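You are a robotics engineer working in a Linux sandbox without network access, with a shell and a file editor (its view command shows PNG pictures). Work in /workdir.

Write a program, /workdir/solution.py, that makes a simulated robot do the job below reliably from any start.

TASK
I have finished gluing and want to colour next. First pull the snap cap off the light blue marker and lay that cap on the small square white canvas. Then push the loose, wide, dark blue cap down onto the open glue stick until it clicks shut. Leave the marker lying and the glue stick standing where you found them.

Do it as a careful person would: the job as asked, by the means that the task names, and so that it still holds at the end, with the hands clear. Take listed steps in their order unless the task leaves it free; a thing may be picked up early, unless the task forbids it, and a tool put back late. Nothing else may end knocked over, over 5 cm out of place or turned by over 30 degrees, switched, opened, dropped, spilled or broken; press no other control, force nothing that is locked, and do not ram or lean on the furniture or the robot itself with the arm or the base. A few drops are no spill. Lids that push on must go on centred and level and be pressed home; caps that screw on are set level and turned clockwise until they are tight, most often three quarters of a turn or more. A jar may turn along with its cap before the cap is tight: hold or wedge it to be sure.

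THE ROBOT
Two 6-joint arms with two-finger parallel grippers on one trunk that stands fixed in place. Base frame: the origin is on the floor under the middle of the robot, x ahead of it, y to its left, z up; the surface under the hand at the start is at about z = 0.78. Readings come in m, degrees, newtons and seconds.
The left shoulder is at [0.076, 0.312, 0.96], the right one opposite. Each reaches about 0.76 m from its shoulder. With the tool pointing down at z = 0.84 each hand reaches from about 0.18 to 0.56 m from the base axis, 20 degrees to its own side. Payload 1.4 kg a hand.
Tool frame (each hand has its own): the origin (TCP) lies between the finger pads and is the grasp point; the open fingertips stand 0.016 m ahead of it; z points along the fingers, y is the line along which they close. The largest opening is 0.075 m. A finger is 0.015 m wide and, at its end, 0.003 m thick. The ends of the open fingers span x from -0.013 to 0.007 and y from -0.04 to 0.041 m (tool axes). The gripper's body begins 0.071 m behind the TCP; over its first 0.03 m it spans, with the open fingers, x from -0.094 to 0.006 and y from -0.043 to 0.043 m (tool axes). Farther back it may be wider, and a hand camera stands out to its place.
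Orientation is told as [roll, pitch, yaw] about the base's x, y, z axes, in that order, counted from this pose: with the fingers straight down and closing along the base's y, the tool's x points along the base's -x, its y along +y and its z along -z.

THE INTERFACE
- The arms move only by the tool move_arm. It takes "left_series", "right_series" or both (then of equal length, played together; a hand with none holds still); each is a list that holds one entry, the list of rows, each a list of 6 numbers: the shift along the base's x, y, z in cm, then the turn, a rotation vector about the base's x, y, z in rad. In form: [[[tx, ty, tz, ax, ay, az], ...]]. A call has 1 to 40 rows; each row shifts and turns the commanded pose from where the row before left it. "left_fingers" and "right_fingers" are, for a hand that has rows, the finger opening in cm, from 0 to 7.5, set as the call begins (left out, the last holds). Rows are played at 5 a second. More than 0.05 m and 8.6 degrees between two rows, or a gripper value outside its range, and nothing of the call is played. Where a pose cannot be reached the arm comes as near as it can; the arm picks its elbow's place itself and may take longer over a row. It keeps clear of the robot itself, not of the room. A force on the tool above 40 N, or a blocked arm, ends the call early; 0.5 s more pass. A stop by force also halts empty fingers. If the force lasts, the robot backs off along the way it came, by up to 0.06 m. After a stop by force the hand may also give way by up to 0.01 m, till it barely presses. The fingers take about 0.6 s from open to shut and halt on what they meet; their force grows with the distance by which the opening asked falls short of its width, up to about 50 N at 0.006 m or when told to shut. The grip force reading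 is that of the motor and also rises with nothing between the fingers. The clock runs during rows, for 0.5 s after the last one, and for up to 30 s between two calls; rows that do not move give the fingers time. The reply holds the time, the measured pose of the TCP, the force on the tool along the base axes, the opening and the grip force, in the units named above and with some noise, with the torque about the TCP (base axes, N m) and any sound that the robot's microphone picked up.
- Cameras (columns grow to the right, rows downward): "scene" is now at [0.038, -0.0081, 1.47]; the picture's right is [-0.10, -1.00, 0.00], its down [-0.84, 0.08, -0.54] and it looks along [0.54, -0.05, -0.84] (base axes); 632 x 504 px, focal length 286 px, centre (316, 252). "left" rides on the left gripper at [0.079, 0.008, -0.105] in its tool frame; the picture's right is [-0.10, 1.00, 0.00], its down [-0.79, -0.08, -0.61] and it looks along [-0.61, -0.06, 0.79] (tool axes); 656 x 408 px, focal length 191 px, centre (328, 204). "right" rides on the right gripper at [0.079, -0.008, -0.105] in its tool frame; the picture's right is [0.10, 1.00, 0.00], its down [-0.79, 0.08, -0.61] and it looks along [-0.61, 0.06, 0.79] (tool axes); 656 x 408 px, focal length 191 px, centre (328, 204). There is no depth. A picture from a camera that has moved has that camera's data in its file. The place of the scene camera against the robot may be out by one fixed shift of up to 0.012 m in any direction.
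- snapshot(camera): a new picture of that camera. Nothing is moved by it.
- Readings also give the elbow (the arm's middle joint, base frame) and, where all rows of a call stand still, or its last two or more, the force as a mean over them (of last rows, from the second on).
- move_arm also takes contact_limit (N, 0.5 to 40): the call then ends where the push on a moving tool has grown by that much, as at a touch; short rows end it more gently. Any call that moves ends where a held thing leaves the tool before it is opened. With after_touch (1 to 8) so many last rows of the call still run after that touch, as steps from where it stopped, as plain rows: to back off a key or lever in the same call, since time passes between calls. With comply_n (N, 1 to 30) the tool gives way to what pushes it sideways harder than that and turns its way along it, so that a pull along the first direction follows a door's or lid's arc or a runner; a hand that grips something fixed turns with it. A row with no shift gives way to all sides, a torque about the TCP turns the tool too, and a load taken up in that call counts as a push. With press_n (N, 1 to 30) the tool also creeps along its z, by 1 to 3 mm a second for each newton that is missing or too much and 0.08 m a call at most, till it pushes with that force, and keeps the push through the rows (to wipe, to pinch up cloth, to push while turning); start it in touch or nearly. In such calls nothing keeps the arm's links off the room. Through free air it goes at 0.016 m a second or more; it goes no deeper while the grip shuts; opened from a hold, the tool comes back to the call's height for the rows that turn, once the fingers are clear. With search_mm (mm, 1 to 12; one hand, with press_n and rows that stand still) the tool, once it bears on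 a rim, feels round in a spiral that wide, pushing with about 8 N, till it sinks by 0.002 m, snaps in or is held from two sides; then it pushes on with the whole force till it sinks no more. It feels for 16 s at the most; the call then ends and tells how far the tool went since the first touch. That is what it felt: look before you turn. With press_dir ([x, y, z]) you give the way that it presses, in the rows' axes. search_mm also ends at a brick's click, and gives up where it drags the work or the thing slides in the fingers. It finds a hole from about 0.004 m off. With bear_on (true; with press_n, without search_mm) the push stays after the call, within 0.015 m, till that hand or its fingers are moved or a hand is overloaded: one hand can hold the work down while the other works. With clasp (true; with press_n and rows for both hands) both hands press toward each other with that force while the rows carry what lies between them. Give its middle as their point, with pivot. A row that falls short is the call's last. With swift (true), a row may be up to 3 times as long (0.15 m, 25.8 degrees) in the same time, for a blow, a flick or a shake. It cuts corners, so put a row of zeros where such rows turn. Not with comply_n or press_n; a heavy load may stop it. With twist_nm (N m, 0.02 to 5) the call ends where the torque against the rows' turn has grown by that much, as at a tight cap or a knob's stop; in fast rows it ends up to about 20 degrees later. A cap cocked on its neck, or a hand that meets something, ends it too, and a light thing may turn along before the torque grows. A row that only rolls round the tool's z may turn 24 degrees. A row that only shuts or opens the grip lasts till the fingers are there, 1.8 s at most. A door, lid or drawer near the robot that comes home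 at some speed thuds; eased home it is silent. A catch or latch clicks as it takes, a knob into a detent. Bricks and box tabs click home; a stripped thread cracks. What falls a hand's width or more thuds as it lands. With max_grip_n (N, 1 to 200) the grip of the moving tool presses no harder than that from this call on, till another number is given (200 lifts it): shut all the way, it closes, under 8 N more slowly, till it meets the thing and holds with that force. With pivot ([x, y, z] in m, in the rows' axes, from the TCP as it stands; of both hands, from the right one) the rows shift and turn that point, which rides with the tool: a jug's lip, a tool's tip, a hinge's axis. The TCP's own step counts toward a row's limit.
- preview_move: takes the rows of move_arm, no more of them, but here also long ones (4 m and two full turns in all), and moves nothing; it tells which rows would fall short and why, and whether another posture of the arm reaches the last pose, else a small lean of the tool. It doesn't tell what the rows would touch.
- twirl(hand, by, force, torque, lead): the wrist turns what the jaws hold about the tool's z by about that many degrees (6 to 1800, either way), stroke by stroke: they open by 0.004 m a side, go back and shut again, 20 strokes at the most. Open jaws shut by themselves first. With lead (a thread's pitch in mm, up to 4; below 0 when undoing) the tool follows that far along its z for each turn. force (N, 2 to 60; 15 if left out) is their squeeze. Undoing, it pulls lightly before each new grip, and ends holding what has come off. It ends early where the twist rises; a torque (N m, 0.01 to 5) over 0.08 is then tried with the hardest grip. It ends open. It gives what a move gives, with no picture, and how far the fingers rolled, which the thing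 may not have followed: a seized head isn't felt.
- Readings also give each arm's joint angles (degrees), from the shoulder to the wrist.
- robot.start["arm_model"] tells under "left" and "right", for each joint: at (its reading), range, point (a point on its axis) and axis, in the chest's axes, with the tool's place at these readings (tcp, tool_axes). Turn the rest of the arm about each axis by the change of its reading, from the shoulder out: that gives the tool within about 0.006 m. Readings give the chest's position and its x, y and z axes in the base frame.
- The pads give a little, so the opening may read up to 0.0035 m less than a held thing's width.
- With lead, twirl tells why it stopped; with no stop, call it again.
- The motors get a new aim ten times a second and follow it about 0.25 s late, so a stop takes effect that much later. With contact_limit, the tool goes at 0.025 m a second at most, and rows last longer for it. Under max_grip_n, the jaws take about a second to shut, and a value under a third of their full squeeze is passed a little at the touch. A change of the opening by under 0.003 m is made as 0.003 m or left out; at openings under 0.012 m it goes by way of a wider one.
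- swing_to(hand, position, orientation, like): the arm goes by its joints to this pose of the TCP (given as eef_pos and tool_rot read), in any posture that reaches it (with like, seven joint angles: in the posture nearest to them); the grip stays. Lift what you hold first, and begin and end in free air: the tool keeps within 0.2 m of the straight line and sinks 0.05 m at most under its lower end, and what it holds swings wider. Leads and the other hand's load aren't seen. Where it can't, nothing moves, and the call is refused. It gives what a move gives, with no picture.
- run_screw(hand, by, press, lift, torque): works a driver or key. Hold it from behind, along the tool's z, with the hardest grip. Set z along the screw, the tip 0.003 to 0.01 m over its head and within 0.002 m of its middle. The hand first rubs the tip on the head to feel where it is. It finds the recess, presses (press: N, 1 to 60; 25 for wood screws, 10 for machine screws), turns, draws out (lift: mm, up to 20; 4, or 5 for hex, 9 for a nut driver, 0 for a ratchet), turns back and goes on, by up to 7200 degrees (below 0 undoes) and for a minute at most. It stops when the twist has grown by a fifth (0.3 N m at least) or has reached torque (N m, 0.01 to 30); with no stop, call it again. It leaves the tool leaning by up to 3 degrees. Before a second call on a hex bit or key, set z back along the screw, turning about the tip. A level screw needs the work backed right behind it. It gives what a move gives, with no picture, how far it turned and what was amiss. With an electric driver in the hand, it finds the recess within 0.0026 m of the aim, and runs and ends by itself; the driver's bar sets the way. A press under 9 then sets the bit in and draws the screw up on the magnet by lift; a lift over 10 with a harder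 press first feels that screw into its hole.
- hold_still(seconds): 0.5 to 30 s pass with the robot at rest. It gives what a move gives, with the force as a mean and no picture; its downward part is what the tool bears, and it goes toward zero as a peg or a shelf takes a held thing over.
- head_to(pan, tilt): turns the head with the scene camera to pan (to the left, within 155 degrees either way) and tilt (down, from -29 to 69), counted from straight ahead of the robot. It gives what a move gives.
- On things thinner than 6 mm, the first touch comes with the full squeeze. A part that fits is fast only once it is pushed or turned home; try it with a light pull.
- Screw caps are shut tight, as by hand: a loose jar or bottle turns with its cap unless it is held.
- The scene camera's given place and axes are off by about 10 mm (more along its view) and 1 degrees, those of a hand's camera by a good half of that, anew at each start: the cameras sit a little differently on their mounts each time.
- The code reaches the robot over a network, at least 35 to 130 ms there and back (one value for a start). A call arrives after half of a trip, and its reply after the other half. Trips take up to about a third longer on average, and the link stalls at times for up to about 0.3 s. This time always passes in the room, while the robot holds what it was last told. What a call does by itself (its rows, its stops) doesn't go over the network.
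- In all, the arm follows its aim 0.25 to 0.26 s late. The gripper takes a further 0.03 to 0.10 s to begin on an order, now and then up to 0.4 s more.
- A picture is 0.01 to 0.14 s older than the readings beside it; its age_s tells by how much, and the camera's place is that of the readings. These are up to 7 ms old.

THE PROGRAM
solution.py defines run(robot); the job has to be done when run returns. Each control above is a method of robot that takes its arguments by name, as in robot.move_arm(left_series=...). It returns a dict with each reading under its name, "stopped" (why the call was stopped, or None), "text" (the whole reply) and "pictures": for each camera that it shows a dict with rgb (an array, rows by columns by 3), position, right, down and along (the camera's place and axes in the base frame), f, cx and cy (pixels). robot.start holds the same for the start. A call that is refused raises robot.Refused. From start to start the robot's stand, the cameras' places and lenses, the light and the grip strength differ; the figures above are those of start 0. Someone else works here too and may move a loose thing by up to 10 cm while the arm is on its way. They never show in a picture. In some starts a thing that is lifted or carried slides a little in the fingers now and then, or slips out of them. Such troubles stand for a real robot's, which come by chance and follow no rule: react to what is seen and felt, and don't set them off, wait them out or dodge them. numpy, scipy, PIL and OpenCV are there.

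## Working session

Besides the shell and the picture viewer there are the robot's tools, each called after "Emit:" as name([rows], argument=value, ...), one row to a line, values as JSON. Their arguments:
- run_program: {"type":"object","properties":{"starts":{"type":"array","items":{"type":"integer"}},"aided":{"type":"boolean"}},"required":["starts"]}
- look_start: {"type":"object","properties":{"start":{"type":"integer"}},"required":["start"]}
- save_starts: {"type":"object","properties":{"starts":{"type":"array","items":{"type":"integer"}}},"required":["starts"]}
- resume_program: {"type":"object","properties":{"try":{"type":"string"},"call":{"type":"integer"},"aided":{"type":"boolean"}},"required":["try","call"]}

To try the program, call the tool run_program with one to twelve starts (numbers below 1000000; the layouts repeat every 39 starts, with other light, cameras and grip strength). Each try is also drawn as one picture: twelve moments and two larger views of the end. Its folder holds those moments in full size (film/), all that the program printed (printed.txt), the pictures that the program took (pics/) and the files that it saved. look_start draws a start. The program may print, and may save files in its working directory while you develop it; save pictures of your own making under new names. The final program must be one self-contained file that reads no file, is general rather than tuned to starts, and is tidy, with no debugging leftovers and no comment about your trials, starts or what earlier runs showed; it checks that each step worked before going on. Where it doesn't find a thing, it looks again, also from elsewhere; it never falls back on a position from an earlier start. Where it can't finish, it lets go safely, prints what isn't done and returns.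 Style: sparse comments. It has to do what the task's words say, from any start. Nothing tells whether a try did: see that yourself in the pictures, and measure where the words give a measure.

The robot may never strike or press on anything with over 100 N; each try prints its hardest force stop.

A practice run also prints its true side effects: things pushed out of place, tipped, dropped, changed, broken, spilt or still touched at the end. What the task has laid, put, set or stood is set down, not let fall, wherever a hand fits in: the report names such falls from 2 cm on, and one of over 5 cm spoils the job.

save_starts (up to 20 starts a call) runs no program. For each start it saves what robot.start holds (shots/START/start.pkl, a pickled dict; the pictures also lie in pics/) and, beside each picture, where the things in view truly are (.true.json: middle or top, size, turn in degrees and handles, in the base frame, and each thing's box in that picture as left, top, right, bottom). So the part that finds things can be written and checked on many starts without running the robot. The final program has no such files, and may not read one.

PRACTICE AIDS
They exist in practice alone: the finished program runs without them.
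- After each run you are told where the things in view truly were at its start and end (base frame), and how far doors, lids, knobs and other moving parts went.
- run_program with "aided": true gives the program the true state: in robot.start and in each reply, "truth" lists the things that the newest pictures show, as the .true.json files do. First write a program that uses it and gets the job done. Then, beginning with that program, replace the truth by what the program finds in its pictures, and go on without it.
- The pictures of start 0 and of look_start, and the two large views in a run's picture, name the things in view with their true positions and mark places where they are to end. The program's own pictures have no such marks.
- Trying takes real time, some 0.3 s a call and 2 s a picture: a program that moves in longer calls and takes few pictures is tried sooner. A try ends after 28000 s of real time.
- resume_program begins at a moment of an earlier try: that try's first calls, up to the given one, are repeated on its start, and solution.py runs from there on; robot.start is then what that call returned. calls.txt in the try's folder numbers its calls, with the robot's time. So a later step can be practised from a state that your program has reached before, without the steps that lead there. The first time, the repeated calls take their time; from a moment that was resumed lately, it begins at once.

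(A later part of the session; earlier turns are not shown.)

```bash
cd /workdir; cat dev/p1_core.py
```

```text
"""Uncap the marker, lay its cap on the canvas, then cap the glue stick.

The arms' readings are some degrees off, so every hand picture is fitted to the outlines of the
things in view. One filter keeps both the places of the things and the errors of arms and cameras.
"""
from collections import namedtuple
from itertools import cycle, product

import cv2
import numpy as np
from scipy import ndimage
from scipy.spatial import cKDTree
from scipy.spatial.transform import Rotation

TABLE = 0.78
EYE = np.eye(3)
UP = EYE[2]
DOWN = np.diag([-1.0, 1.0, -1.0])
HANDS = ("left", "right")

# Sizes, m.
CANVAS_HALF, CANVAS_HIGH = 0.063, 0.016
PEN_RADIUS, PEN_LENGTH, CAP_LENGTH = 0.0071, 0.1465, 0.034
LID_RADIUS, LID_HIGH = 0.01325, 0.0245
STICK_RADIUS, STICK_HIGH, STICK_NECK, STICK_SHOULDER = 0.0127, 0.0855, 0.0785, 0.07
TIP = np.array([0.006, 0.0017, 0.0155])
FINGER = np.array([[0.006, 0, 0.016], [-0.007, 0, 0.016], [0.006, 0.003, 0.016], [-0.007, 0.003, 0.016],
                   [-0.008, 0, -0.066], [-0.078, 0, -0.066], [-0.008, 0.024, -0.05], [-0.03, 0.034, -0.066],
                   [-0.07, 0.034, -0.066]])
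PALM = np.array(list(product((-0.094, 0.02), (-0.05, 0.05), (-0.071, -0.16))))
LENS = np.array(list(product((0.06, 0.098), (-0.028, 0.028), (-0.087, -0.13))))

# Colour weights by which the inside of an outline exceeds its outside.
BLUE, LILAC = np.array([-1.0, 0, 1]), np.array([0.3, -1, 0.7])
BRIGHT, DARK, EITHER = np.array([0.4, 0.4, 0.2]), np.array([-0.5, -0.5, 0]), np.zeros(3)

# Round things as sections along their own z: from, to, radius, colour, colours of the lower and upper rim.
SECTIONS = {
    "stick": [(0.001, 0.0099, 0.0125, DARK, BLUE, DARK), (0.0583, 0.067, STICK_RADIUS, DARK, DARK, DARK),
              (0.077, STICK_HIGH, 0.009, LILAC, LILAC, LILAC)],
    "lid": [(0.0, LID_HIGH, LID_RADIUS, BLUE, BLUE, BLUE)],
    "marker": [(0.0, PEN_LENGTH, PEN_RADIUS, BLUE, BLUE, BLUE)],
    "barrel": [(0.0, PEN_LENGTH - CAP_LENGTH, PEN_RADIUS, BLUE, BLUE, None)],
    "cap": [(0.0, CAP_LENGTH, PEN_RADIUS, BLUE, BLUE, BLUE)],
}
COLOUR = {"stick": "lilac", "lid": "navy", "marker": "sky", "barrel": "sky", "cap": "sky"}
RODS = ("marker", "barrel", "cap")
LENGTH = {"canvas": 0.0, **{name: sections[-1][1] for name, sections in SECTIONS.items()}}
RADIUS = {name: sections[0][2] for name, sections in SECTIONS.items()}

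Frame = namedtuple("Frame", "p R jac")


class Setback(Exception):
    """A step didn't work."""


def norm(v):
    return float(np.linalg.norm(v))


def unit(v):
    return v / max(norm(v), 1e-12)


def turn(vector):
    return cv2.Rodrigues(np.asarray(vector, float))[0]


def turn_between(start, end):
    return Rotation.from_matrix(end @ start.T).as_rotvec()


def swing(a, b):
    """The shortest turn from direction a to direction b."""
    axis = np.cross(a, b)
    return turn(unit(axis) * np.arctan2(norm(axis), a @ b))


def skew(v):
    return np.array([[0, -v[2], v[1]], [v[2], 0, -v[0]], [-v[1], v[0], 0]])


def attitude(yaw, lean, roll=0.0):
    """Tool axes with the fingers leaning from straight down toward the heading yaw (degrees)."""
    return Rotation.from_euler("xyz", [roll, -lean, yaw], degrees=True).as_matrix() @ DOWN


def heading(v):
    return float(np.degrees(np.arctan2(v[1], v[0])))


def level(degrees):
    return np.array([np.cos(np.radians(degrees)), np.sin(np.radians(degrees)), 0.0])


def lying(axis):
    axis = level(heading(axis))
    return np.column_stack([np.cross(UP, axis), UP, axis])


def fingers(width):
    return [(FINGER + [0, width / 2, 0]) * [1, sign, 1] for sign in (-1, 1)]


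def hand_points(p, R, width):
    """Points all over a hand at a pose."""
    shares = np.linspace(0, 1, 9)[:, None, None]
    points = []
    for part in fingers(width) + [PALM, LENS]:
        first, second = np.triu_indices(len(part), 1)
        points.append((part[first] * shares + part[second] * (1 - shares)).reshape(-1, 3))
    return p + np.vstack(points) @ R.T


def outline(name, eye):
    """Edge samples of a thing seen from eye (its own frame): point, tangent, outward, colour."""
    rows = []
    if name == "canvas":
        for out in (EYE[0], EYE[1], -EYE[0], -EYE[1]):
            near, along = eye @ out > CANVAS_HALF, np.cross(UP, out)
            middle = out * (CANVAS_HALF + (0.0005 if near else -0.0004)) + UP * CANVAS_HIGH
            rows += [np.r_[middle + along * s, along, out, BRIGHT if near else EITHER]
                     for s in np.linspace(-0.055, 0.055, 14)]
        return np.array(rows)
    toward = unit(eye * [1, 1, 0])
    across = np.cross(UP, toward)
    slim = name in RODS
    for low, high, radius, colour, low_rim, high_rim in SECTIONS[name]:
        graze = np.arccos(min(radius / max(norm(eye[:2]), 1e-6), 0.95))
        count = int(np.clip((high - low) / (0.0015 if name == "lid" else 0.003), 3, 20))
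        for angle in (graze, -graze):
            out = np.cos(angle) * toward + np.sin(angle) * across
            rows += [np.r_[out * radius + UP * z, UP, out, colour]
                     for z in np.linspace(low + 0.0015, high - 0.0015, count)]
        for z, sign, rim in ((low, -1, low_rim), (high, 1, high_rim)):
            if rim is None:
                continue
            face_shows = rim is not DARK and (eye[2] - z) * sign > 0 and (name != "stick" or sign > 0)
            middle, span = (np.pi, np.pi - graze) if face_shows else (0.0, graze)
            for angle in middle + span * (np.linspace(-0.35, 0.35, 4) if slim else np.linspace(-0.8, 0.8, 14 if name == "lid" else 9)):
                out = np.cos(angle) * toward + np.sin(angle) * across
                rows.append(np.r_[out * radius * (0.9 if slim else 1) + UP * z, np.cross(UP, out), UP * sign, rim])
    return np.array(rows)


class Picture:
    """A white-balanced picture with colour masks."""

    def __init__(self, shot):
        raw = shot["rgb"].astype(np.float32)
        self.frame = Frame(np.array(shot["position"], float),
                           np.array([shot["right"], shot["down"], shot["along"]], float).T, None)
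        self.f, self.centre = shot["f"], np.array([shot["cx"], shot["cy"]]) - 0.5
        self.size = np.array(raw.shape[1::-1])
        pixels = cv2.blur(raw, (3, 3))[::4, ::4].reshape(-1, 3)
        pixels = pixels[(pixels.min(1) > 45) & (pixels.max(1) < 248)]
        chroma = np.log(pixels[:, [0, 2]] / pixels[:, [1]])
        cast = np.median(chroma, 0)
        for width in (0.12, 0.08, 0.06, 0.06):
            near = np.linalg.norm(chroma - cast, axis=1) < width
            cast = chroma[near].mean(0) if near.any() else cast
        rgb = raw * np.exp([-cast[0], 0, -cast[1]]).astype(np.float32)
        clipped = np.clip((raw.min(2, keepdims=True) - 200) / 40, 0, 1)
        self.rgb = rgb * (1 - clipped) + clipped * rgb.mean(2, keepdims=True)
        r, g, b = cv2.split(cv2.GaussianBlur(self.rgb, (0, 0), 0.7))
        excess = b - np.minimum(r, g)
        strength, hue = excess / (b + 25), (g - r) / np.maximum(excess, 1)
        self.masks = {"sky": (strength > 0.2) & (hue > 0.36) & (hue < 0.95) & (b > 50),
                      "navy": (strength > 0.25) & (hue > -0.12) & (hue <= 0.36),
                      "lilac": (strength > 0.13) & (hue < -0.15) & (hue > -0.95) & (b > 70)}
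        self.grey = (r + g + b) / 3
        black = (self.grey < 0.42 * np.median(pixels)) & (strength < 0.15)
        self.black = cv2.morphologyEx(black.astype(np.uint8), cv2.MORPH_OPEN, np.ones((4, 4)))
        self.hidden = cv2.dilate(self.black, np.ones((5, 5)))

    def project(self, camera, points):
        local = (points - camera.p) @ camera.R
        return self.centre + self.f * local[..., :2] / np.maximum(local[..., 2:], 1e-3)

    def on_plane(self, camera, pixels, z):
        flat = (np.asarray(pixels, float) - self.centre) / self.f
        rays = np.concatenate([flat, np.ones_like(flat[..., :1])], -1) @ camera.R.T
        return camera.p + rays * (z - camera.p[2]) / np.minimum(rays[..., 2:], -1e-3)

    def shows(self, pixels):
        inside = ((pixels > 3) & (pixels < self.size - 4)).all(-1)
        at = np.clip(np.round(pixels), 0, self.size - 1).astype(int)
        return inside & (self.hidden[at[..., 1], at[..., 0]] == 0)

    def sample(self, image, pixels):
        pixels = np.clip(pixels, -1e4, 1e4).astype(np.float32)
        return cv2.remap(image, pixels[..., 0], pixels[..., 1], cv2.INTER_LINEAR, borderMode=cv2.BORDER_REPLICATE)

    def edges(self, camera, thing, rows, reach):
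        """Seeks each outline sample along its normal: found pixel, normal, in view, found."""
        points = thing.p + rows[:, :3] @ thing.R.T
        at = self.project(camera, points)
        along = self.project(camera, points + 1e-4 * rows[:, 3:6] @ thing.R.T) - at
        along /= np.linalg.norm(along, axis=1, keepdims=True) + 1e-12
        normal = along[:, ::-1] * [1, -1]
        outward = self.project(camera, points + 1e-4 * rows[:, 6:9] @ thing.R.T) - at
        normal *= np.where((normal * outward).sum(1, keepdims=True) < 0, -1, 1)
        steps = np.arange(-round(2 * reach) - 4, round(2 * reach) + 5) / 2
        line = at[:, None] + normal[:, None] * steps[:, None]
        profile = sum(self.sample(self.rgb, line + k * along[:, None]) for k in (-1, 0, 1)) / 3
        fall = -2 * ndimage.gaussian_filter1d(profile, 1.5, axis=1, order=1, mode="nearest")
        colour = rows[:, 9:]
        fall = np.where(colour.any(1)[:, None], np.einsum("nsk,nk->ns", fall, colour), np.abs(fall @ BRIGHT))
        score = fall * np.exp(-0.5 * (steps / (0.8 * reach)) ** 2)
        crease = (colour == BRIGHT).all(1)
        score[crease] = np.where(fall[crease] > 4, 100 - steps, score[crease])
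        score[:, 1:-1] *= (fall[:, 1:-1] >= fall[:, :-2]) & (fall[:, 1:-1] >= fall[:, 2:])
        row, best = np.arange(len(at)), score[:, 4:-4].argmax(1) + 4
        before, peak, after = (fall[row, best + k] for k in (-1, 0, 1))
        offset = steps[best] + 0.25 * np.clip((before - after) / np.minimum(before - 2 * peak + after, -1e-6), -1, 1)
        found = at + normal * offset[:, None]
        in_view = self.shows(at) & ((points - camera.p) @ camera.R[:, 2] > 0.02)
        return found, normal, in_view, in_view & self.shows(found) & (score[row, best] > 0) & (peak > 3)

    def fingertips(self):
        """Pixels of the two open fingertips, or None."""
        left, top, zoom = 225, 140, 4
        grey = cv2.resize(self.grey[top:250, left:431], None, fx=zoom, fy=zoom, interpolation=cv2.INTER_CUBIC)
        black = np.percentile(grey[-80:], 10)
        tips = []
        for first in (0, grey.shape[1] // 2):
            half = grey[:, first:first + grey.shape[1] // 2]
            limit = (black + np.percentile(half[:160], 25)) / 2
            for _ in range(2):
                mask = cv2.morphologyEx((half < limit).astype(np.uint8), cv2.MORPH_OPEN, np.ones((5, 5)))
                labels = cv2.connectedComponents(mask)[1]
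                foot = labels[-30:][labels[-30:] > 0]
                if not foot.size:
                    return None
                ys, xs = np.nonzero(labels == np.bincount(foot).argmax())
                x, y = xs[ys < ys.min() + 8].mean(), ys.min()
                if y < 20 or np.ptp(xs[ys < y + 12]) > 9 * zoom:
                    return None
                around = half[y - 20:y + 40, max(int(x) - 24, 0):int(x) + 24]
                limit = (np.percentile(around, 8) + np.median(around[:12])) / 2
            tips.append([(x + first + 0.5) / zoom - 0.5 + left, y / zoom - 0.5 + top])
        return np.array(tips)

    def blobs(self, colour):
        count, labels, stats, _ = cv2.connectedComponentsWithStats(self.masks[colour].astype(np.uint8))
        return [np.argwhere(labels == k)[:, ::-1].astype(float) for k in range(1, count) if stats[k, 4] >= 6]

    def candidates(self, camera, name, near, radius, floor=TABLE):
        """Poses at rest, within radius of near, at which the picture shows the whole thing."""
        if name == "canvas":
            return self.squares(camera, near, radius)
        low, high, thick = SECTIONS[name][-1][:3]
        found = []
        for blob in self.blobs(COLOUR[name]):
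            if name in RODS:
                points = self.on_plane(camera, blob, max(near[2], TABLE + thick))
                middle = points.mean(0)
                if norm(middle - near) > radius + high:
                    continue
                axis = np.linalg.svd(points - middle, full_matrices=False)[2][0]
                ends = np.percentile((points - middle) @ axis, [0.5, 99.5])
                if not 0.8 * high < ends[1] - ends[0] < 1.2 * high + 0.025:
                    continue
                middle = middle + axis * ends.mean()
                pose = Frame(middle - axis * high / 2, lying(axis), None)
            else:
                middle = self.on_plane(camera, blob.mean(0), floor + (low + high) / 2)
                pose = Frame(np.r_[middle[:2], floor], EYE, None)
            ring = [level(a) * thick + UP * z for a in range(0, 360, 30) for z in (low, high)]
            hull = cv2.convexHull(self.project(camera, pose.p + np.array(ring) @ pose.R.T).astype(np.float32))
            ratio = len(blob) / max(cv2.contourArea(hull), 1)
            if 0.4 < ratio < 2.3 and norm((middle - near)[:2]) < radius:
                found.append((abs(np.log(ratio)) + 4 * norm((middle - near)[:2]), pose))
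        return [pose for _, pose in sorted(found, key=lambda entry: entry[0])]

    def squares(self, camera, near, radius):
        """Seeks a plain bright square of the canvas's size in a top view of its plane."""
        cell = 0.002
        ticks = np.arange(-radius - 0.11, radius + 0.11, cell)
        grid = np.stack([*np.meshgrid(near[0] + ticks, near[1] + ticks, indexing="ij"),
                         np.full((len(ticks),) * 2, TABLE + CANVAS_HIGH)], -1)
        pixels = self.project(camera, grid)
        valid = self.shows(pixels) & ((grid - camera.p) @ camera.R[:, 2] > 0.02)
        top = np.log(self.sample(self.grey, pixels) + 10)
        rough = np.minimum(np.abs(top - cv2.GaussianBlur(top, (0, 0), 3)), 0.05)
        u, v = np.meshgrid(*[np.arange(-53, 54) * cell] * 2, indexing="ij")

        def mean(image, where):
            return cv2.filter2D(image.astype(np.float32), -1, (where / where.sum()).astype(np.float32))

        best = (0.03, None)
        for yaw in range(-45, 45, 5):
            c, s, _ = level(yaw)
            a, b = c * u + s * v, c * v - s * u
            inner = np.maximum(np.abs(a), np.abs(b)) < CANVAS_HALF - 0.012
            face, steps = mean(top, inner), []
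            for out, along in ((a, b), (-a, b), (b, a), (-b, a)):
                side, beyond = np.abs(along) < CANVAS_HALF - 0.008, out - CANVAS_HALF
                inside, outside = side & (np.abs(beyond + 0.006) < 0.005), side & (np.abs(beyond - 0.006) < 0.005)
                step = np.minimum(mean(top, inside), face) - mean(top, outside)
                steps.append(np.where(mean(valid, inside | outside) > 0.7, step, -1))
< truncated lines 303-442 >
...  self.P[:, slop] *= keep
            self.P[slop, slop] += np.diag(self.SLOP ** 2) * (1 - keep ** 2)

    def put(self, name, p, R, spread, hand=None):
        """Sets a thing's pose anew, in the room or riding in a hand."""
        if hand:
            tool = self.tool(hand)
            p, R = tool.R.T @ (p - tool.p), tool.R.T @ R
        self.things[name] = (hand, np.array(p, float), R)
        self.reset(name, spread)

    def rest(self, name, pose):
        """Sets a thing roughly at a pose, on the table, the canvas or the stick."""
        if name == "lid" and self.over_stick(pose.p):
            self.put(name, self.thing("stick").p + UP * (STICK_SHOULDER + 0.004), EYE, self.PERCHED)
            return
        rod = name in RODS
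        p = np.r_[pose.p[:2], TABLE + rod * PEN_RADIUS]
        R, spread = (lying(pose.R[:, 2]), self.LYING) if rod else (pose.R, self.STANDING)
        if name != "canvas" and "canvas" in self.things:
            share = self.over_canvas(p + np.outer(np.linspace(0, LENGTH[name], 9), R[:, 2]), 0.01).mean()
            if share:
                p[2] += CANVAS_HIGH * share
                spread = spread + ([0, 0.008, 0, 0.08, 0, 0] if rod else [0, 0, 0.008, 0, 0, 0])
        self.put(name, p, R, spread)

    def over_stick(self, point):
        if "stick" not in self.things:
            return False
        offset = point - self.thing("stick").p
        return norm(offset[:2]) < 0.012 and offset[2] > STICK_SHOULDER - 0.01

    def over_canvas(self, points, margin):
        canvas = self.thing("canvas")
        return np.abs((points - canvas.p) @ canvas.R)[..., :2].max(-1) < CANVAS_HALF + margin

    def tool(self, hand):
        arm, jac = self.arms[hand], np.zeros((6, len(self.x)))
        jac[:, self.slots[hand]] = arm.basis
        twist = jac @ self.x + arm.basis[:, :6] @ arm.play
        return Frame(arm.p + twist[:3], turn(twist[3:]) @ arm.R, jac)

    def attached(self, parent, p, R, name):
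        slot, axes = self.slots[name], parent.R @ R
        offset, jac = parent.R @ p + axes @ self.x[slot][:3], parent.jac.copy()
        jac[:3] -= skew(offset) @ jac[3:]
        jac[:, slot] += np.kron(np.eye(2), axes)
        return Frame(parent.p + offset, axes @ turn(self.x[slot][3:]), jac)

    def camera(self, hand):
        return self.attached(self.tool(hand), *self.arms[hand].lens, hand + " lens")

    def thing(self, name):
        hand, p, R = self.things[name]
        parent = self.tool(hand) if hand else Frame(np.zeros(3), EYE, np.zeros((6, len(self.x))))
        return self.attached(parent, p, R, name)

    def middle(self, name):
        pose = self.thing(name)
        return pose.p + pose.R[:, 2] * LENGTH[name] / 2

    def load(self, hand):
        return next((name for name, entry in self.things.items() if entry[0] == hand), None)

    def hand_over(self, name, spread, hand=None):
        self.put(name, *self.thing(name)[:2], spread, hand)

    def gap(self, points, skip=()):
        """How far points stay from the things on the table."""
        gaps = [1.0]
        for name in set(self.things) - set(skip):
            thing = self.thing(name)
            if self.things[name][0]:
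                continue
            if name == "canvas":
                local = (points - thing.p) @ thing.R
                beside = np.abs(local[:, :2]).max(1) - CANVAS_HALF
                gaps.append(beside[local[:, 2] < CANVAS_HIGH - 0.003].min(initial=1))
                continue
            radius, axis = RADIUS[name], thing.R[:, 2] * LENGTH[name]
            away = (points - thing.p)[:, :2]
            along = np.clip(away @ axis[:2] / max(axis[:2] @ axis[:2], 1e-9), 0, 1)
            beside = np.linalg.norm(away - np.outer(along, axis[:2]), axis=1) - radius
            top = thing.p[2] + max(axis[2], 0) + radius * norm(unit(axis)[:2])
            gaps.append(np.maximum(beside, points[:, 2] - top).min())
        return min(gaps)

    def reading_for(self, hand, p, R):
        """What the arm reads when its tool truly has this pose."""
        arm, errors = self.arms[hand], self.x[self.slots[hand]].copy()
        errors[12:] *= np.exp(-norm(p - self.tool(hand).p) / 0.08)
        read = p, R
        for _ in range(2):
            basis = arm.error_basis(arm.solve(*read, margin=0)[0])
            twist = basis @ errors + basis[:, :6] @ arm.play
            read = p - twist[:3], turn(-twist[3:]) @ R
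        return read

    def residuals(self, picture, camera, body, local, pixels, normals):
        """Misfits along the normals of a body's points against pixels, and their derivatives."""
        points = body.p + local @ body.R.T
        seen = (points - camera.p) @ camera.R
        depth = np.maximum(seen[:, 2:], 0.01)
        slope = np.c_[normals, -(normals * seen[:, :2]).sum(1, keepdims=True) / depth] * picture.f / depth
        slope = slope @ camera.R.T
        jac = (np.c_[slope, np.cross(points - body.p, slope)] @ body.jac
               - np.c_[slope, np.cross(points - camera.p, slope)] @ camera.jac)
        return ((picture.project(camera, points) - pixels) * normals).sum(1), jac

    def pins(self, picture, hand, body, local, pixels):
        return self.residuals(picture, self.camera(hand), body, np.repeat(local, 2, 0), np.repeat(pixels, 2, 0),
                              np.tile(np.eye(2), (len(local), 1)))

    def step(self, prior, terms):
        """One Gauss-Newton step from weighted terms; returns the covariance that they leave."""
        misfit, jac = np.concatenate([t[0] for t in terms]), np.vstack([t[1] for t in terms])
        covariance = np.linalg.solve(np.eye(len(self.x)) + self.P @ jac.T @ jac, self.P)
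        self.x = prior + covariance @ jac.T @ (jac @ (self.x - prior) - misfit)
        return (covariance + covariance.T) / 2

    def fit_fingertips(self, hand, pixels, picture):
        half = self.arms[hand].width / 2 + TIP[1]
        local, prior = np.array([[TIP[0], -half, TIP[2]], [TIP[0], half, TIP[2]]]), self.x.copy()
        for _ in range(4):
            misfit, jac = self.pins(picture, hand, self.tool(hand), local, pixels)
            covariance = self.step(prior, [(misfit / 0.4, jac / 0.4)])
        change = (self.x - prior)[self.slots[hand + " lens"]]
        spread = np.sqrt(np.diag(self.P)[self.slots[hand + " lens"]])
        if np.abs(misfit).max() > 1 or (np.abs(change) > 4 * spread).any():
            self.x = prior
            return False
        self.P = covariance
        return True

    def hide_fingers(self, hand, picture):
        camera = self.camera(hand)
        for other, arm in self.arms.items():
            tool = self.tool(other)
            for finger in fingers(arm.width):
                points = tool.p + finger @ tool.R.T
                if ((points - camera.p) @ camera.R[:, 2]).min() > 0.01:
                    hull = cv2.convexHull(np.round(picture.project(camera, points)).astype(np.int32))
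                    cv2.fillConvexPoly(picture.hidden, hull, 1)
                    cv2.polylines(picture.hidden, [hull], True, 1, 2)

    def anchors(self, name):
        if name == "canvas":
            return np.array([level(a) * CANVAS_HALF * 2 ** 0.5 + UP * CANVAS_HIGH for a in range(45, 360, 90)])
        low, high = SECTIONS[name][-1][:2]
        return np.outer([low, high] if name in RODS else [(low + high) / 2], UP)

    def matched(self, name, pose):
        """Of the poses that look the same, the one nearest to what is known, else to pointing ahead."""
        known = self.thing(name).R if name in self.things else lying(EYE[0])
        if name == "canvas":
            quarters = round((heading(known[:, 0]) - heading(pose.R[:, 0])) / 90)
            return Frame(pose.p, turn(UP * quarters * np.pi / 2) @ pose.R, None)
        if known[:, 2] @ pose.R[:, 2] < 0 and name in RODS:
            return Frame(pose.p + pose.R[:, 2] * LENGTH[name], lying(-pose.R[:, 2]), None)
        return pose

    def sight(self, hand, picture, name, pose):
        """Pixels that pin a thing found at pose; if it isn't where it was, it is set anew."""
        camera, local = self.camera(hand), self.anchors(name)
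        pixels = picture.project(camera, pose.p + local @ pose.R.T)
        noise = 2 + (0.005 if len(local) > 1 else 0.003) * picture.f / norm(pose.p - camera.p)
        misfit, jac = self.pins(picture, hand, self.thing(name), local, pixels)
        if misfit @ np.linalg.solve(jac @ self.P @ jac.T + noise ** 2 * np.eye(len(jac)), misfit) > 6:
            self.rest(name, pose)
        return local, pixels, noise

    def covered(self, name, eye, points):
        """Which points of a thing lie in or behind another thing."""
        hidden = np.zeros(len(points), bool)
        for other in set(self.things) - {name, "canvas"}:
            body, (_, high, radius) = self.thing(other), SECTIONS[other][-1][:3]
            radius, high = (STICK_RADIUS, STICK_SHOULDER - 0.002) if other == "stick" else (radius, high)
            start, rays = (eye - body.p) @ body.R, (points - eye) @ body.R
            flat = np.maximum((rays[:, :2] ** 2).sum(1), 1e-12)
            nearest = -(rays[:, :2] @ start[:2]) / flat
            chord = nearest ** 2 - (start[:2] @ start[:2] - (radius + 0.001) ** 2) / flat
            half = np.sqrt(np.maximum(chord, 0))
            ends = np.sort((np.array([[-0.001], [high + 0.001]]) - start[2]) / (rays[:, 2] + 1e-12), 0)
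            hidden |= np.maximum(nearest - half, ends[0]).clip(0) < np.minimum(nearest + half, ends[1]).clip(None, 1)
        return hidden

    def edge_term(self, hand, picture, name, reach):
        camera, body = self.camera(hand), self.thing(name)
        rows = outline(name, body.R.T @ (camera.p - body.p))
        pixels, normals, in_view, found = picture.edges(camera, body, rows, reach)
        bare = ~self.covered(name, camera.p, body.p + rows[:, :3] @ body.R.T)
        in_view, found = in_view & bare, found & bare
        misfit, jac = self.residuals(picture, camera, body, rows[found, :3], pixels[found], normals[found])
        weight = 1 / np.sqrt(1 + (misfit / (0.3 * reach)) ** 2) / (0.35 * reach)
        # Blur swells or shrinks a whole outline: that part of the misfit counts less.
        total = max(weight @ weight, 1e-9)
        damp = (1 - 1 / np.sqrt(1 + 0.2 ** 2 * total)) / total
        whiten = (np.eye(len(weight)) - damp * np.outer(weight, weight)) * weight
        return (whiten @ misfit, whiten @ jac), np.abs(misfit), in_view.sum()

    def blur_of(self, hand, picture, name, covariance):
        """How uncertain a thing's place in the picture is, in pixels."""
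        local = self.anchors(name)
        jac = self.pins(picture, hand, self.thing(name), local, np.zeros((len(local), 2)))[1]
        return float(np.sqrt(np.median(np.diag(jac @ covariance @ jac.T))))

    def fit(self, hand, picture, found):
        """Fits the outlines, leaving out things that disagree; returns how well each of the others fits."""
        before, names = self.state(), list(self.things)
        while True:
            self.restore(before)
            pinned = {name: self.sight(hand, picture, name, found[name]) for name in names if name in found}
            prior, covariance = self.x.copy(), self.P
            for _ in range(3 if pinned else 0):
                covariance = self.step(prior, [
                    [part / noise for part in self.pins(picture, hand, self.thing(name), local, pixels)]
                    for name, (local, pixels, noise) in pinned.items()])
            tally, widest = {}, {}
            for reach in (10, 8, 6, 5, 4, 3, 2.5, 2, 2, 2):
                for name in set(names) - set(widest):
                    blur = self.blur_of(hand, picture, name, covariance)
                    if name in pinned or blur < 6:
                        widest[name] = 4 + 2 * blur
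                terms = []
                for name in widest:
                    term, *tally[name] = self.edge_term(hand, picture, name, min(reach, widest[name]))
                    terms.append(term)
                covariance = self.step(prior, terms) if terms else covariance
            share = {name: (misfit < 1).sum() / in_view if (misfit < 1).sum() >= 14 else 0
                     for name, (misfit, in_view) in tally.items() if in_view or name in pinned}
            if min(share.values(), default=1) > 0.55:
                self.P = covariance
                return {name: np.exp(-2 * tally[name][0] ** 2).sum() for name in share}
            worst = min(share, key=share.get)
            names = [name for name in names if name != worst and share.get(name, 1) > 0.1]

    def search(self, picture, camera, name, near, radius):
        """The likeliest pose of a thing in a picture that no other thing accounts for, or None."""
        if name == "lid" and "stick" in self.things:
            foot = self.thing("stick").p
            top = foot + UP * (STICK_SHOULDER + 0.004)
            if picture.candidates(camera, name, top, 0.03, top[2]) and not picture.candidates(camera, "stick", foot, 0.03):
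                return Frame(top, EYE, None)
        for pose in picture.candidates(camera, name, near, radius):
            if name == "canvas" or not self.covered(name, camera.p, pose.p + pose.R.T[2:] * LENGTH[name] / 2)[0]:
                return self.matched(name, pose)
        return None

    def slide(self, name, angle):
        """Supposes that a held thing has swung by about that angle between the pads, and shifted a little."""
        hand, p, R = self.things[name]
        pad, spin, slot = UP * 0.011, turn([0, np.radians(angle), 0]), self.slots[name]
        self.things[name] = hand, pad + spin @ (p - pad), spin @ R
        ways = np.kron(np.eye(2), R.T) @ np.array([np.r_[0.003, 0, 0, 0, 0, 0], np.r_[0, 0, 0.003, 0, 0, 0],
                                                   0.08 * np.r_[np.cross(EYE[1], p - pad), EYE[1]]]).T
        self.P[slot, slot] += ways @ ways.T

    def observe(self, hand, picture, load=None):
        """Fits a hand picture, searching it for things that have been moved and for a load that has slid."""
        self.hide_fingers(hand, picture)
        before = self.state()
        seen, camera = self.fit(hand, picture, {}), self.camera(hand)
        found = {name: self.search(picture, camera, name, self.middle(name), 0.15)
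                 for name, entry in self.things.items() if name not in seen and not entry[0]}
        found = {name: pose for name, pose in found.items() if pose}
        if found:
            self.restore(before)
            seen = self.fit(hand, picture, found)
        best = (1.15 * seen.get(load, 0), seen, self.state())
        for angle in (0, 7, -7, 14, -14) if load else ():
            self.restore(before)
            self.slide(load, angle)
            seen = self.fit(hand, picture, found)
            if seen.get(load, 0) > best[0]:
                best = (seen[load], seen, self.state())
        self.restore(best[2])
        return set(best[1])
```

```bash
cd /workdir; sed -n 298,445p dev/p1_core.py
```

```text
            for out, along in ((a, b), (-a, b), (b, a), (-b, a)):
                side, beyond = np.abs(along) < CANVAS_HALF - 0.008, out - CANVAS_HALF
                inside, outside = side & (np.abs(beyond + 0.006) < 0.005), side & (np.abs(beyond - 0.006) < 0.005)
                step = np.minimum(mean(top, inside), face) - mean(top, outside)
                steps.append(np.where(mean(valid, inside | outside) > 0.7, step, -1))
            score = np.min(steps, 0) + 0.2 * np.mean(steps, 0) - 4 * mean(rough, inner)
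            score[np.linalg.norm(grid[..., :2] - near[:2], axis=2) > radius] = -1
            at = np.unravel_index(score.argmax(), score.shape)
            if score[at] > best[0]:
                best = (score[at], Frame(np.r_[grid[at][:2], TABLE], turn(UP * np.radians(yaw)), None))
        return [best[1]] if best[1] else []


class Arm:
    """Kinematics and last readings of one arm, and how far its soft joints trail their aim."""

    STIFFNESS = np.array([80.0, 80, 80, 10, 10, 10])
    TRAIL = np.radians([[-0.18, -0.8, -0.7, -0.3, -0.25, -0.25], [0.18, 0.65, 0.4, 0.4, 0.25, 0.25]])

    def __init__(self, start, name):
        model = start["arm_model"][name]
        axes, chest = np.array(start["chest axes"]).T, np.array(start["chest position"])
        self.name = name
        self.used = [k for k, (low, high) in enumerate(model["range"]) if high > low]
        self.zero, self.limits = np.radians(model["at"])[self.used], np.radians(model["range"])[self.used]
        self.points = np.array(model["point"])[self.used] @ axes.T + chest
        self.axes = np.array([unit(axes @ model["axis"][k]) for k in self.used])
        self.home = chest + axes @ model["tcp"], axes @ np.array(model["tool_axes"]).T
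        self.q, self.play = self.zero, np.zeros(6)
        self.read(start)
        self.aim, self.trail, self.sense = (self.p, self.R), self.TRAIL.copy(), np.zeros(6)
        lens = Picture(start["pictures"][name]).frame
        self.lens = self.R.T @ (lens.p - self.p), self.R.T @ lens.R

    def read(self, reply):
        q = np.radians(reply[self.name + "_joint angles"])[self.used]
        slack = np.radians([0.16, 0.03, 0.03, 0.04, 0.06, 0.07])
        self.play, self.q = np.clip(self.play - (q - self.q), -slack, slack), q
        self.p = np.array(reply[self.name + "_eef_pos"], float)
        self.R = Rotation.from_euler("xyz", reply[self.name + "_tool_rot"], degrees=True).as_matrix() @ DOWN
        self.width = reply[self.name + "_gripper_width"]
        self.force = np.array(reply[self.name + "_contact_force"], float)
        self.basis = self.error_basis(q)

    def forward(self, q):
        R, t, axes, points = EYE, np.zeros(3), [], []
        for axis, point, angle in zip(self.axes, self.points, q - self.zero):
            axes.append(R @ axis)
            points.append(R @ point + t)
            step = turn(axis * angle)
            t, R = t + R @ (point - step @ point), R @ step
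        p = R @ self.home[0] + t
        return p, R @ self.home[1], np.vstack([np.cross(axes, p - np.array(points)).T, np.transpose(axes)])

    def solve(self, p, R, margin=4.0):
        """Joint angles nearest to a pose, and whether they reach it."""
        low, high = self.limits[:, 0] + np.radians(margin), self.limits[:, 1] - np.radians(margin)
        low[2] = max(low[2], np.radians(20 + 6.5 * margin))
        q, weight = np.clip(self.zero, low, high), np.array([1, 1, 1, 0.2, 0.2, 0.2])
        for _ in range(40):
            at, axes, jac = self.forward(q)
            miss, jac = np.r_[p - at, turn_between(axes, R)] * weight, jac * weight[:, None]
            if norm(miss) < 3e-4:
                return q, True
            step = np.linalg.solve(jac.T @ jac + 2e-4 * np.eye(6), jac.T @ miss)
            q = np.clip(q + step * min(1, 0.4 / np.abs(step).max()), low, high)
        return q, False

    def joint_way(self, p, R, q):
        """Joint steps, reckoned at posture q, from the present reading to a pose."""
        jac = self.forward(q)[2]
        return np.linalg.solve(jac.T @ jac + 1e-6 * np.eye(6), jac.T @ np.r_[p - self.p, turn_between(self.R, R)])

    def bent(self, p, R, bend, q):
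        """A pose at posture q with the joints turned further by bend."""
        (at, axes, _), (ahead, turned, _) = self.forward(q), self.forward(q + bend)
        return p + ahead - at, turned @ axes.T @ R

    def aim_for(self, p, R):
        """The aim that brings the reading to a pose against the joints' friction."""
        q = self.solve(p, R, margin=0)[0]
        way = self.joint_way(p, R, q)
        self.sense = np.sign(way) * (np.abs(way) > np.radians([0.05, 0.25, 0.15, 0.15, 0.1, 0.2]))
        kept = np.clip(self.joint_way(*self.aim, self.q), *self.trail)
        return self.bent(p, R, np.choose(self.sense.astype(int) + 1, [self.trail[0], kept, self.trail[1]]), q)

    def learn_trail(self):
        lead, span = self.joint_way(*self.aim, self.q), np.radians(0.4)
        moved = np.array([self.sense < 0, self.sense > 0])
        self.trail += 0.5 * moved * (np.clip(lead, self.TRAIL - span, self.TRAIL + span) - self.trail)
        # More than friction explains means that the aim isn't where it was reckoned to be.
        plausible = np.clip(lead, self.TRAIL[0] - 2 * span, self.TRAIL[1] + 2 * span)
        if (plausible != lead).any():
            self.aim = self.bent(self.p, self.R, plausible, self.q)

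    def error_basis(self, q):
        """Twist of the tool for each error: joint zeros, shift and turn of the shoulder, slop."""
        p, _, jac = self.forward(q)
        return np.hstack([jac, np.block([[EYE, -skew(p - self.points[0])], [0 * EYE, EYE]]), np.eye(6)])


class World:
    """Iterated Kalman filter over the errors of arms and hand cameras and the poses of the things."""

    ARM = np.r_[np.radians([0.8, 1.2, 1.2, 3, 2, 2.5]), 0.012, 0.006, 0.005, np.radians([0.6, 0.6, 0.3])]
    SLOP = np.r_[[0.0013] * 3, np.radians([0.22] * 3)]
    STANDING = np.array([0.03, 0.03, 1e-4, 0.002, 0.002, 0.15])
    LYING = np.array([0.03, 2e-4, 0.03, 0.002, 0.15, 1e-3])
    PERCHED = np.array([0.002, 0.002, 0.005, 0.08, 0.08, 1e-3])

    def __init__(self, start):
        self.arms = {hand: Arm(start, hand) for hand in HANDS}
        sizes = [(hand + part, size) for hand in HANDS for part, size in (("", 18), (" lens", 6))]
        self.slots, count = {}, 0
        for name, size in sizes + [(name, 6) for name in ("canvas", *SECTIONS)]:
            self.slots[name], count = slice(count, count + size), count + size
        self.x, self.P = np.zeros(count), np.eye(count)
        self.things = {}
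        for hand in HANDS:
            self.reset(hand, np.r_[self.ARM, self.SLOP])
            self.reset(hand + " lens", np.r_[[0.01] * 3, np.radians([0.5] * 3)])

    def state(self):
        return self.x.copy(), self.P.copy(), dict(self.things)

    def restore(self, state):
        self.x, self.P, self.things = (part.copy() for part in state)

    def reset(self, name, spread):
        slot = self.slots[name]
        self.x[slot], self.P[slot], self.P[:, slot] = 0, 0, 0
        self.P[slot, slot] = np.diag(np.square(spread))

    def loosen(self, name, spread):
        self.P[self.slots[name], self.slots[name]] += np.diag(np.square(spread))

    def read(self, reply):
        for hand, arm in self.arms.items():
            p, R = arm.p, arm.R
            arm.read(reply)
            way = norm(arm.p - p) + 0.15 * norm(turn_between(R, arm.R))
            keep, slop = np.exp(-way / 0.08), slice(self.slots[hand].stop - 6, self.slots[hand].stop)
            self.x[slop] *= keep
            self.P[slop] *= keep
            self.P[:, slop] *= keep
            self.P[slop, slop] += np.diag(self.SLOP ** 2) * (1 - keep ** 2)

    def put(self, name, p, R, spread, hand=None):
```

```bash
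cd /workdir; sed -n 1,330p dev/p2_job.py
```

```text
class Hands:
    """Moving, looking, taking and setting down."""

    CLEAR = TABLE + 0.135
    HELD = np.array([0.002, 0.002, 0.002, 0.03, 0.03, 1e-3])

    def __init__(self, robot):
        self.robot = robot
        self.world = World(robot.start)
        self.arms = self.world.arms
        self.tips = {hand: [] for hand in HANDS}
        self.lost = set()
        self.heard = ""
        for hand in HANDS:
            self.calibrate(hand, Picture(robot.start["pictures"][hand]))

    def steer(self, goals, speed=0.15, rest=1, opening=None, **options):
        """Leads the arms' aims to their goals, easing in and out."""
        ways = {hand: np.r_[p - self.arms[hand].aim[0], turn_between(self.arms[hand].aim[1], R)]
                for hand, (p, R) in goals.items()}
        length = max(max(norm(way[:3]), 0.25 * norm(way[3:])) for way in ways.values())
        count = int(np.clip(np.ceil(7.5 * length / speed), 1, 40 - rest))
        shares = np.diff(1 - np.cos(np.linspace(0, np.pi, count + 1))) / 2
        for hand, way in ways.items():
            rows = np.outer(np.r_[shares, np.zeros(rest)], way * [100, 100, 100, 1, 1, 1])
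            options[hand + "_series"] = [rows.tolist()]
            if opening is not None:
                options[hand + "_fingers"] = 100 * opening
        reply = self.robot.move_arm(**options)
        self.world.read(reply)
        self.heard += "".join(line for line in reply["text"].splitlines() if line.startswith("heard"))
        for hand, goal in goals.items():
            arm = self.arms[hand]
            arm.aim = (arm.p, arm.R) if reply["stopped"] else goal
        self.check_holds()
        if reply["stopped"]:
            raise Setback("a move was stopped: %s" % reply["stopped"])

    def check_holds(self):
        for hand in HANDS:
            name = self.world.load(hand)
            if name and self.arms[hand].width < 1.2 * RADIUS[name]:
                self.world.rest(name, self.world.thing(name))
                self.lose(name, "slipped out")

    def lose(self, name, how):
        if not self.holder(name):
            self.lost.add(name)
        raise Setback("the %s %s" % (name, how))

    def go(self, hand, p, R, free=True, **options):
        arm = self.arms[hand]
        self.steer({hand: arm.aim_for(*self.world.reading_for(hand, p, R))}, **options)
        if free:
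            arm.learn_trail()

    def settle(self, hand, p, R):
        """Works off what friction leaves between the tool and a pose."""
        for _ in range(4):
            if norm((p - self.world.tool(hand).p) * [1, 1, 0.7]) < 0.0015:
                break
            self.go(hand, p, R, speed=0.02)

    def relax(self, hand):
        """Takes the strain off an arm where it stands."""
        arm = self.arms[hand]
        self.steer({hand: arm.bent(arm.p + UP * 0.002, arm.R, arm.trail.mean(0), arm.q)}, speed=0.03)

    def grip(self, hand, width, **options):
        self.steer({hand: self.arms[hand].aim}, opening=width, rest=6 if width == 0 else 3, **options)

    def rise(self, hand, z, **options):
        tool = self.world.tool(hand)
        if tool.p[2] < z - 0.008:
            self.go(hand, np.r_[tool.p[:2], z], tool.R, **options)

    def travel(self, hand, p, R, **options):
        """Goes to a pose over the top of what stands on the table."""
        self.rise(hand, self.CLEAR, rest=0)
        if p[2] < self.CLEAR - 0.01:
            self.go(hand, np.r_[p[:2], self.CLEAR], R, rest=0, **options)
        self.go(hand, p, R, **options)

    def convey(self, hand, p, R):
        """Carries a load to a pose, low down unless something stands in the way."""
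        tool = self.world.tool(hand)
        way = turn_between(tool.R, R)
        gap = min(self.world.gap(self.bulk(hand, tool.p + share * (p - tool.p), turn(share * way) @ tool.R))
                  for share in np.linspace(0.2, 0.9, 8))
        (self.go if gap > 0.015 else self.travel)(hand, p, R, speed=0.1)

    def park(self, *hands):
        places = {hand: np.array([0.23, 0.36 if hand == "left" else -0.34, 0.99]) for hand in hands}
        away = [hand for hand in hands if norm(self.arms[hand].p - places[hand]) > 0.03 and not self.world.load(hand)]
        for hand in away:
            self.rise(hand, self.CLEAR, rest=0, speed=0.1)
        if away:
            self.steer({hand: (places[hand], attitude(0, 10)) for hand in away}, opening=0.075)

    def reachable(self, hand, *poses):
        return all(self.arms[hand].solve(*self.world.reading_for(hand, p, R))[1] for p, R in poses)

    def bulk(self, hand, p, R, width=None):
        """Points all over a hand at a pose and along what it holds."""
        points, name = hand_points(p, R, width or self.arms[hand].width), self.world.load(hand)
        if name:
            _, start, axes = self.world.things[name]
            line = start + np.outer(np.linspace(0, LENGTH[name], 9), axes[:, 2])
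            points = np.vstack([points, p + line @ R.T - UP * RADIUS[name] * (name in RODS)])
        return points

    def room(self, hand, p, R, width=None, skip=()):
        """How far a hand at a pose stays from the things on the table and from the other hand."""
        points, other = self.bulk(hand, p, R, width), HANDS[hand == "left"]
        neighbour = cKDTree(hand_points(*self.world.tool(other)[:2], self.arms[other].width))
        return min(self.world.gap(points, skip), neighbour.query(points, distance_upper_bound=0.05)[0].min() - 0.01)

    @staticmethod
    def roomiest(options, what):
        """Of (room, choice) in order of preference, the first with ample room, else the best."""
        best = (0.002, None)
        for option in options:
            best = max(best, option, key=lambda entry: entry[0])
            if best[0] > 0.012:
                break
        if best[1] is None:
            raise Setback("no room or reach to " + what)
        return best[1]

    def shoot(self, camera):
        return Picture(self.robot.snapshot(camera=camera)["pictures"][camera])

    def calibrate(self, hand, picture):
        """Places a hand's camera by the fingertips, once two pictures agree on them."""
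        if self.tips[hand] is None or self.arms[hand].width < 0.073:
            return
        pixels = picture.fingertips()
        if pixels is None:
            return
        for earlier in self.tips[hand]:
            if np.abs(pixels - earlier).max() < 1 and self.world.fit_fingertips(hand, (pixels + earlier) / 2, picture):
                self.tips[hand] = None
                return
        self.tips[hand].append(pixels)

    def look(self, hand, load=None):
        """Takes a hand picture into account; returns the things that it confirms."""
        picture = self.shoot(hand)
        self.calibrate(hand, picture)
        seen = self.world.observe(hand, picture, load)
        self.lost -= seen
        return seen

    def views(self):
        """Pictures of the table with their cameras' poses: from the head, then from the free hands."""
        self.park(*HANDS)
        for pan, tilt in ((3, 53), (-20, 58), (25, 58)):
            self.world.read(self.robot.head_to(pan=pan, tilt=tilt))
            picture = self.shoot("scene")
            yield picture, picture.frame
        for hand, y in (("right", -0.2), ("left", 0.25), ("right", 0.0), ("left", 0.1)):
            if not self.world.load(hand):
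                self.travel(hand, *self.vantage(hand, np.array([0.45, y, TABLE]), 0.27))
                view = self.shoot(hand), self.world.camera(hand)
                self.park(hand)
                yield view

    def locate(self, *names):
        """Finds those of the things whose places aren't known."""
        world = self.world
        missing = [name for name in names if name in self.lost or name not in world.things]
        for picture, camera in self.views() if missing else ():
            for name in list(missing):
                near = world.middle(name) if name in world.things else np.array([0.45, 0.05, TABLE])
                pose = world.search(picture, camera, name, np.r_[near[:2], TABLE], 0.38)
                if pose:
                    world.rest(name, pose)
                    self.lost.discard(name)
                    missing.remove(name)
            if not missing:
                return
        if missing:
            raise Setback("can't see the " + ", ".join(missing))

    def vantage(self, hand, point, height, swerve=0.0):
        """A pose from which the hand's camera sees a point clear of the fingers."""
        arm = self.arms[hand]
        for lean in range(8, 57, 6):
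            R = attitude(0.7 * heading(point - arm.points[0]) + swerve, lean)
            ray = R @ arm.lens[1] @ [0, -0.46, 1]
            p = point + ray * height / ray[2] - R @ arm.lens[0]
            p[2] = max(p[2], self.CLEAR - 0.01)
            if self.reachable(hand, (p, R)):
                return p, R
        raise Setback("no view within reach")

    def survey(self, hand):
        """Lets an arm learn its errors from the canvas."""
        good = 0
        for height, swerve in ((0.24, 0), (0.2, -20), (0.22, 20), (0.27, 0), (0.25, -35)):
            self.travel(hand, *self.vantage(hand, self.world.middle("canvas"), height, swerve))
            good += "canvas" in self.look(hand)
            if good >= 2 and self.tips[hand] is None:
                return
        self.lose("canvas", "doesn't give the %s hand its bearings" % hand)

    def pinch(self, name, station, yaw, lean):
        """Tool pose that holds a thing station along its axis, the fingertips a little lower."""
        thing, R = self.world.thing(name), attitude(yaw, lean)
        sag, bite = 0.016 * -R[2, 2] + 0.006 * abs(R[2, 0]), 0.0093 if self.holder(name) else 0.0058
        return thing.p + thing.R[:, 2] * station - R[:, 2] * (sag - bite) / -R[2, 2], R

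    def approach(self, hand, name, pose, opening):
        """Brings the open fingers round a thing, checking at each stage that it is still there."""
        for rise in (0.085, 0.03, 0.008, 0):
            p, R = pose()
            if rise > 0.05:
                self.travel(hand, p + UP * rise, R, opening=opening)
            else:
                self.go(hand, p + UP * rise, R, speed=0.05)
            if rise == 0:
                self.settle(hand, p, R)
            sure = rise < 0.01 or self.holder(name) and self.check_load(name)
            if name not in self.look(hand) and not sure:
                self.lose(name, "isn't where it was")
            if norm(pose()[0] - p) > (0.02 if rise > 0.05 else 0.006):
                return False
        return True

    def clasp(self, name, plan):
        """Shuts a hand on a thing; plan gives the hand, a function for its pose, and the opening."""
        self.locate(name)
        for _ in range(4):
            hand, pose, opening = plan()
            self.park(HANDS[hand == "left"])
            if self.approach(hand, name, pose, opening):
                self.grip(hand, 0, max_grip_n=30 if name == "lid" else 200)
                if abs(self.arms[hand].width + 0.0005 - 2 * RADIUS[name]) > 0.004:
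                    raise Setback("the fingers missed the " + name)
                return hand
        raise Setback("the %s keeps moving" % name)

    def take(self, name, plan):
        hand = self.clasp(name, plan)
        self.world.hand_over(name, self.HELD, hand)

    def holder(self, name):
        return self.world.things[name][0]

    def carry(self, name, station, point, axis, grasp=None):
        """Tool pose that brings a held thing's station to point and its own z along axis."""
        (p, R), thing = grasp or self.world.tool(self.holder(name))[:2], self.world.thing(name)
        spin = turn(UP * np.radians(heading(axis) - heading(thing.R[:, 2]))) if abs(axis[2]) < 0.5 else EYE
        spin = swing(spin @ thing.R[:, 2], axis) @ spin
        return point + spin @ (p - thing.p - thing.R[:, 2] * station), spin @ R

    def check_load(self, name):
        """Sees how a held thing now sits in the fingers."""
        self.world.loosen(name, self.HELD)
        return name in self.look(self.holder(name), name if name in ("marker", "barrel") else None)

    def lift(self, name, height):
        self.rise(self.holder(name), TABLE + height, speed=0.06)
        self.check_load(name)

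    def release(self, name, play):
        hand = self.holder(name)
        self.relax(hand)
        self.world.hand_over(name, 2 * self.HELD)
        self.grip(hand, 2 * (RADIUS[name] + play))

    def lay(self, name, point, axis):
        """Sets a held thing down with its middle at point, then looks at it."""
        hand, half = self.holder(name), LENGTH[name] / 2
        self.convey(hand, *self.carry(name, half, np.r_[point[:2], TABLE + 0.04], axis))
        self.check_load(name)
        self.go(hand, *self.carry(name, half, point + UP * 0.008, axis), speed=0.04)
        self.check_load(name)
        self.go(hand, *self.carry(name, half, point - UP * 0.001, axis), speed=0.02, free=False)
        self.release(name, 0.005)
        if self.world.over_canvas(point, 0.02):
            self.world.loosen("canvas", [0.003, 0.003, 0, 0, 0, 0.02])
        self.rise(hand, self.world.tool(hand).p[2] + 0.06, speed=0.06)
        if name not in self.look(hand):
            self.lose(name, "isn't where it was laid")


class Job(Hands):
    NEAR_GRIP, FAR_GRIP = 0.022, PEN_LENGTH - 0.016

    def __init__(self, robot):
        super().__init__(robot)
        self.homes = {}
        self.nudge = np.zeros(3)

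    def get_bearings(self):
        self.locate("canvas", "marker", "stick", "lid")
        self.survey("right")
        self.park("right")
        self.survey("left")

    def rod_grasp(self, name, hands, station, turns, then=lambda hand, grasp: True):
        """The best grasp of a lying rod of those that the test then passes."""
        def options():
            free = [hand for hand in hands if not self.world.load(hand)]
            for width, lean, hand, extra in product((0.046, 0.03), (28, 34, 20, 40, 10), free, turns):
                def pose(extra=extra, lean=lean):
                    return self.pinch(name, station, heading(self.world.thing(name).R[:, 2]) + extra, lean)
                p, R = pose()
                if self.reachable(hand, (p, R), (p + UP * 0.085, R)) and then(hand, (p, R)):
                    yield self.room(hand, p, R, width, (name,)), (hand, pose, width)
        return self.roomiest(options(), "take the " + name)

    def canvas_spot(self):
        self.locate("canvas")
        return self.world.middle("canvas") + UP * (CANVAS_HIGH + PEN_RADIUS)

    def offer(self):
        """Pose of the left hand that holds the marker's far end out to the right one, low over the canvas."""
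        spot = self.canvas_spot() + UP * 0.018

        def options():
            for lean, yaw in product((28, 20), (-90, -110, -70, -130)):
                p, R = self.carry("marker", self.FAR_GRIP, spot, level(yaw))
                taker = [(spot - level(yaw) * away, attitude(yaw + 180, lean)) for away in (0, -0.05)]
                if self.reachable("left", (p, R)) and self.reachable("right", *taker):
                    points = [self.bulk("left", p, R)] + [hand_points(*pose, 0.046) for pose in taker]
                    yield self.world.gap(np.vstack(points)), (p, R)
```

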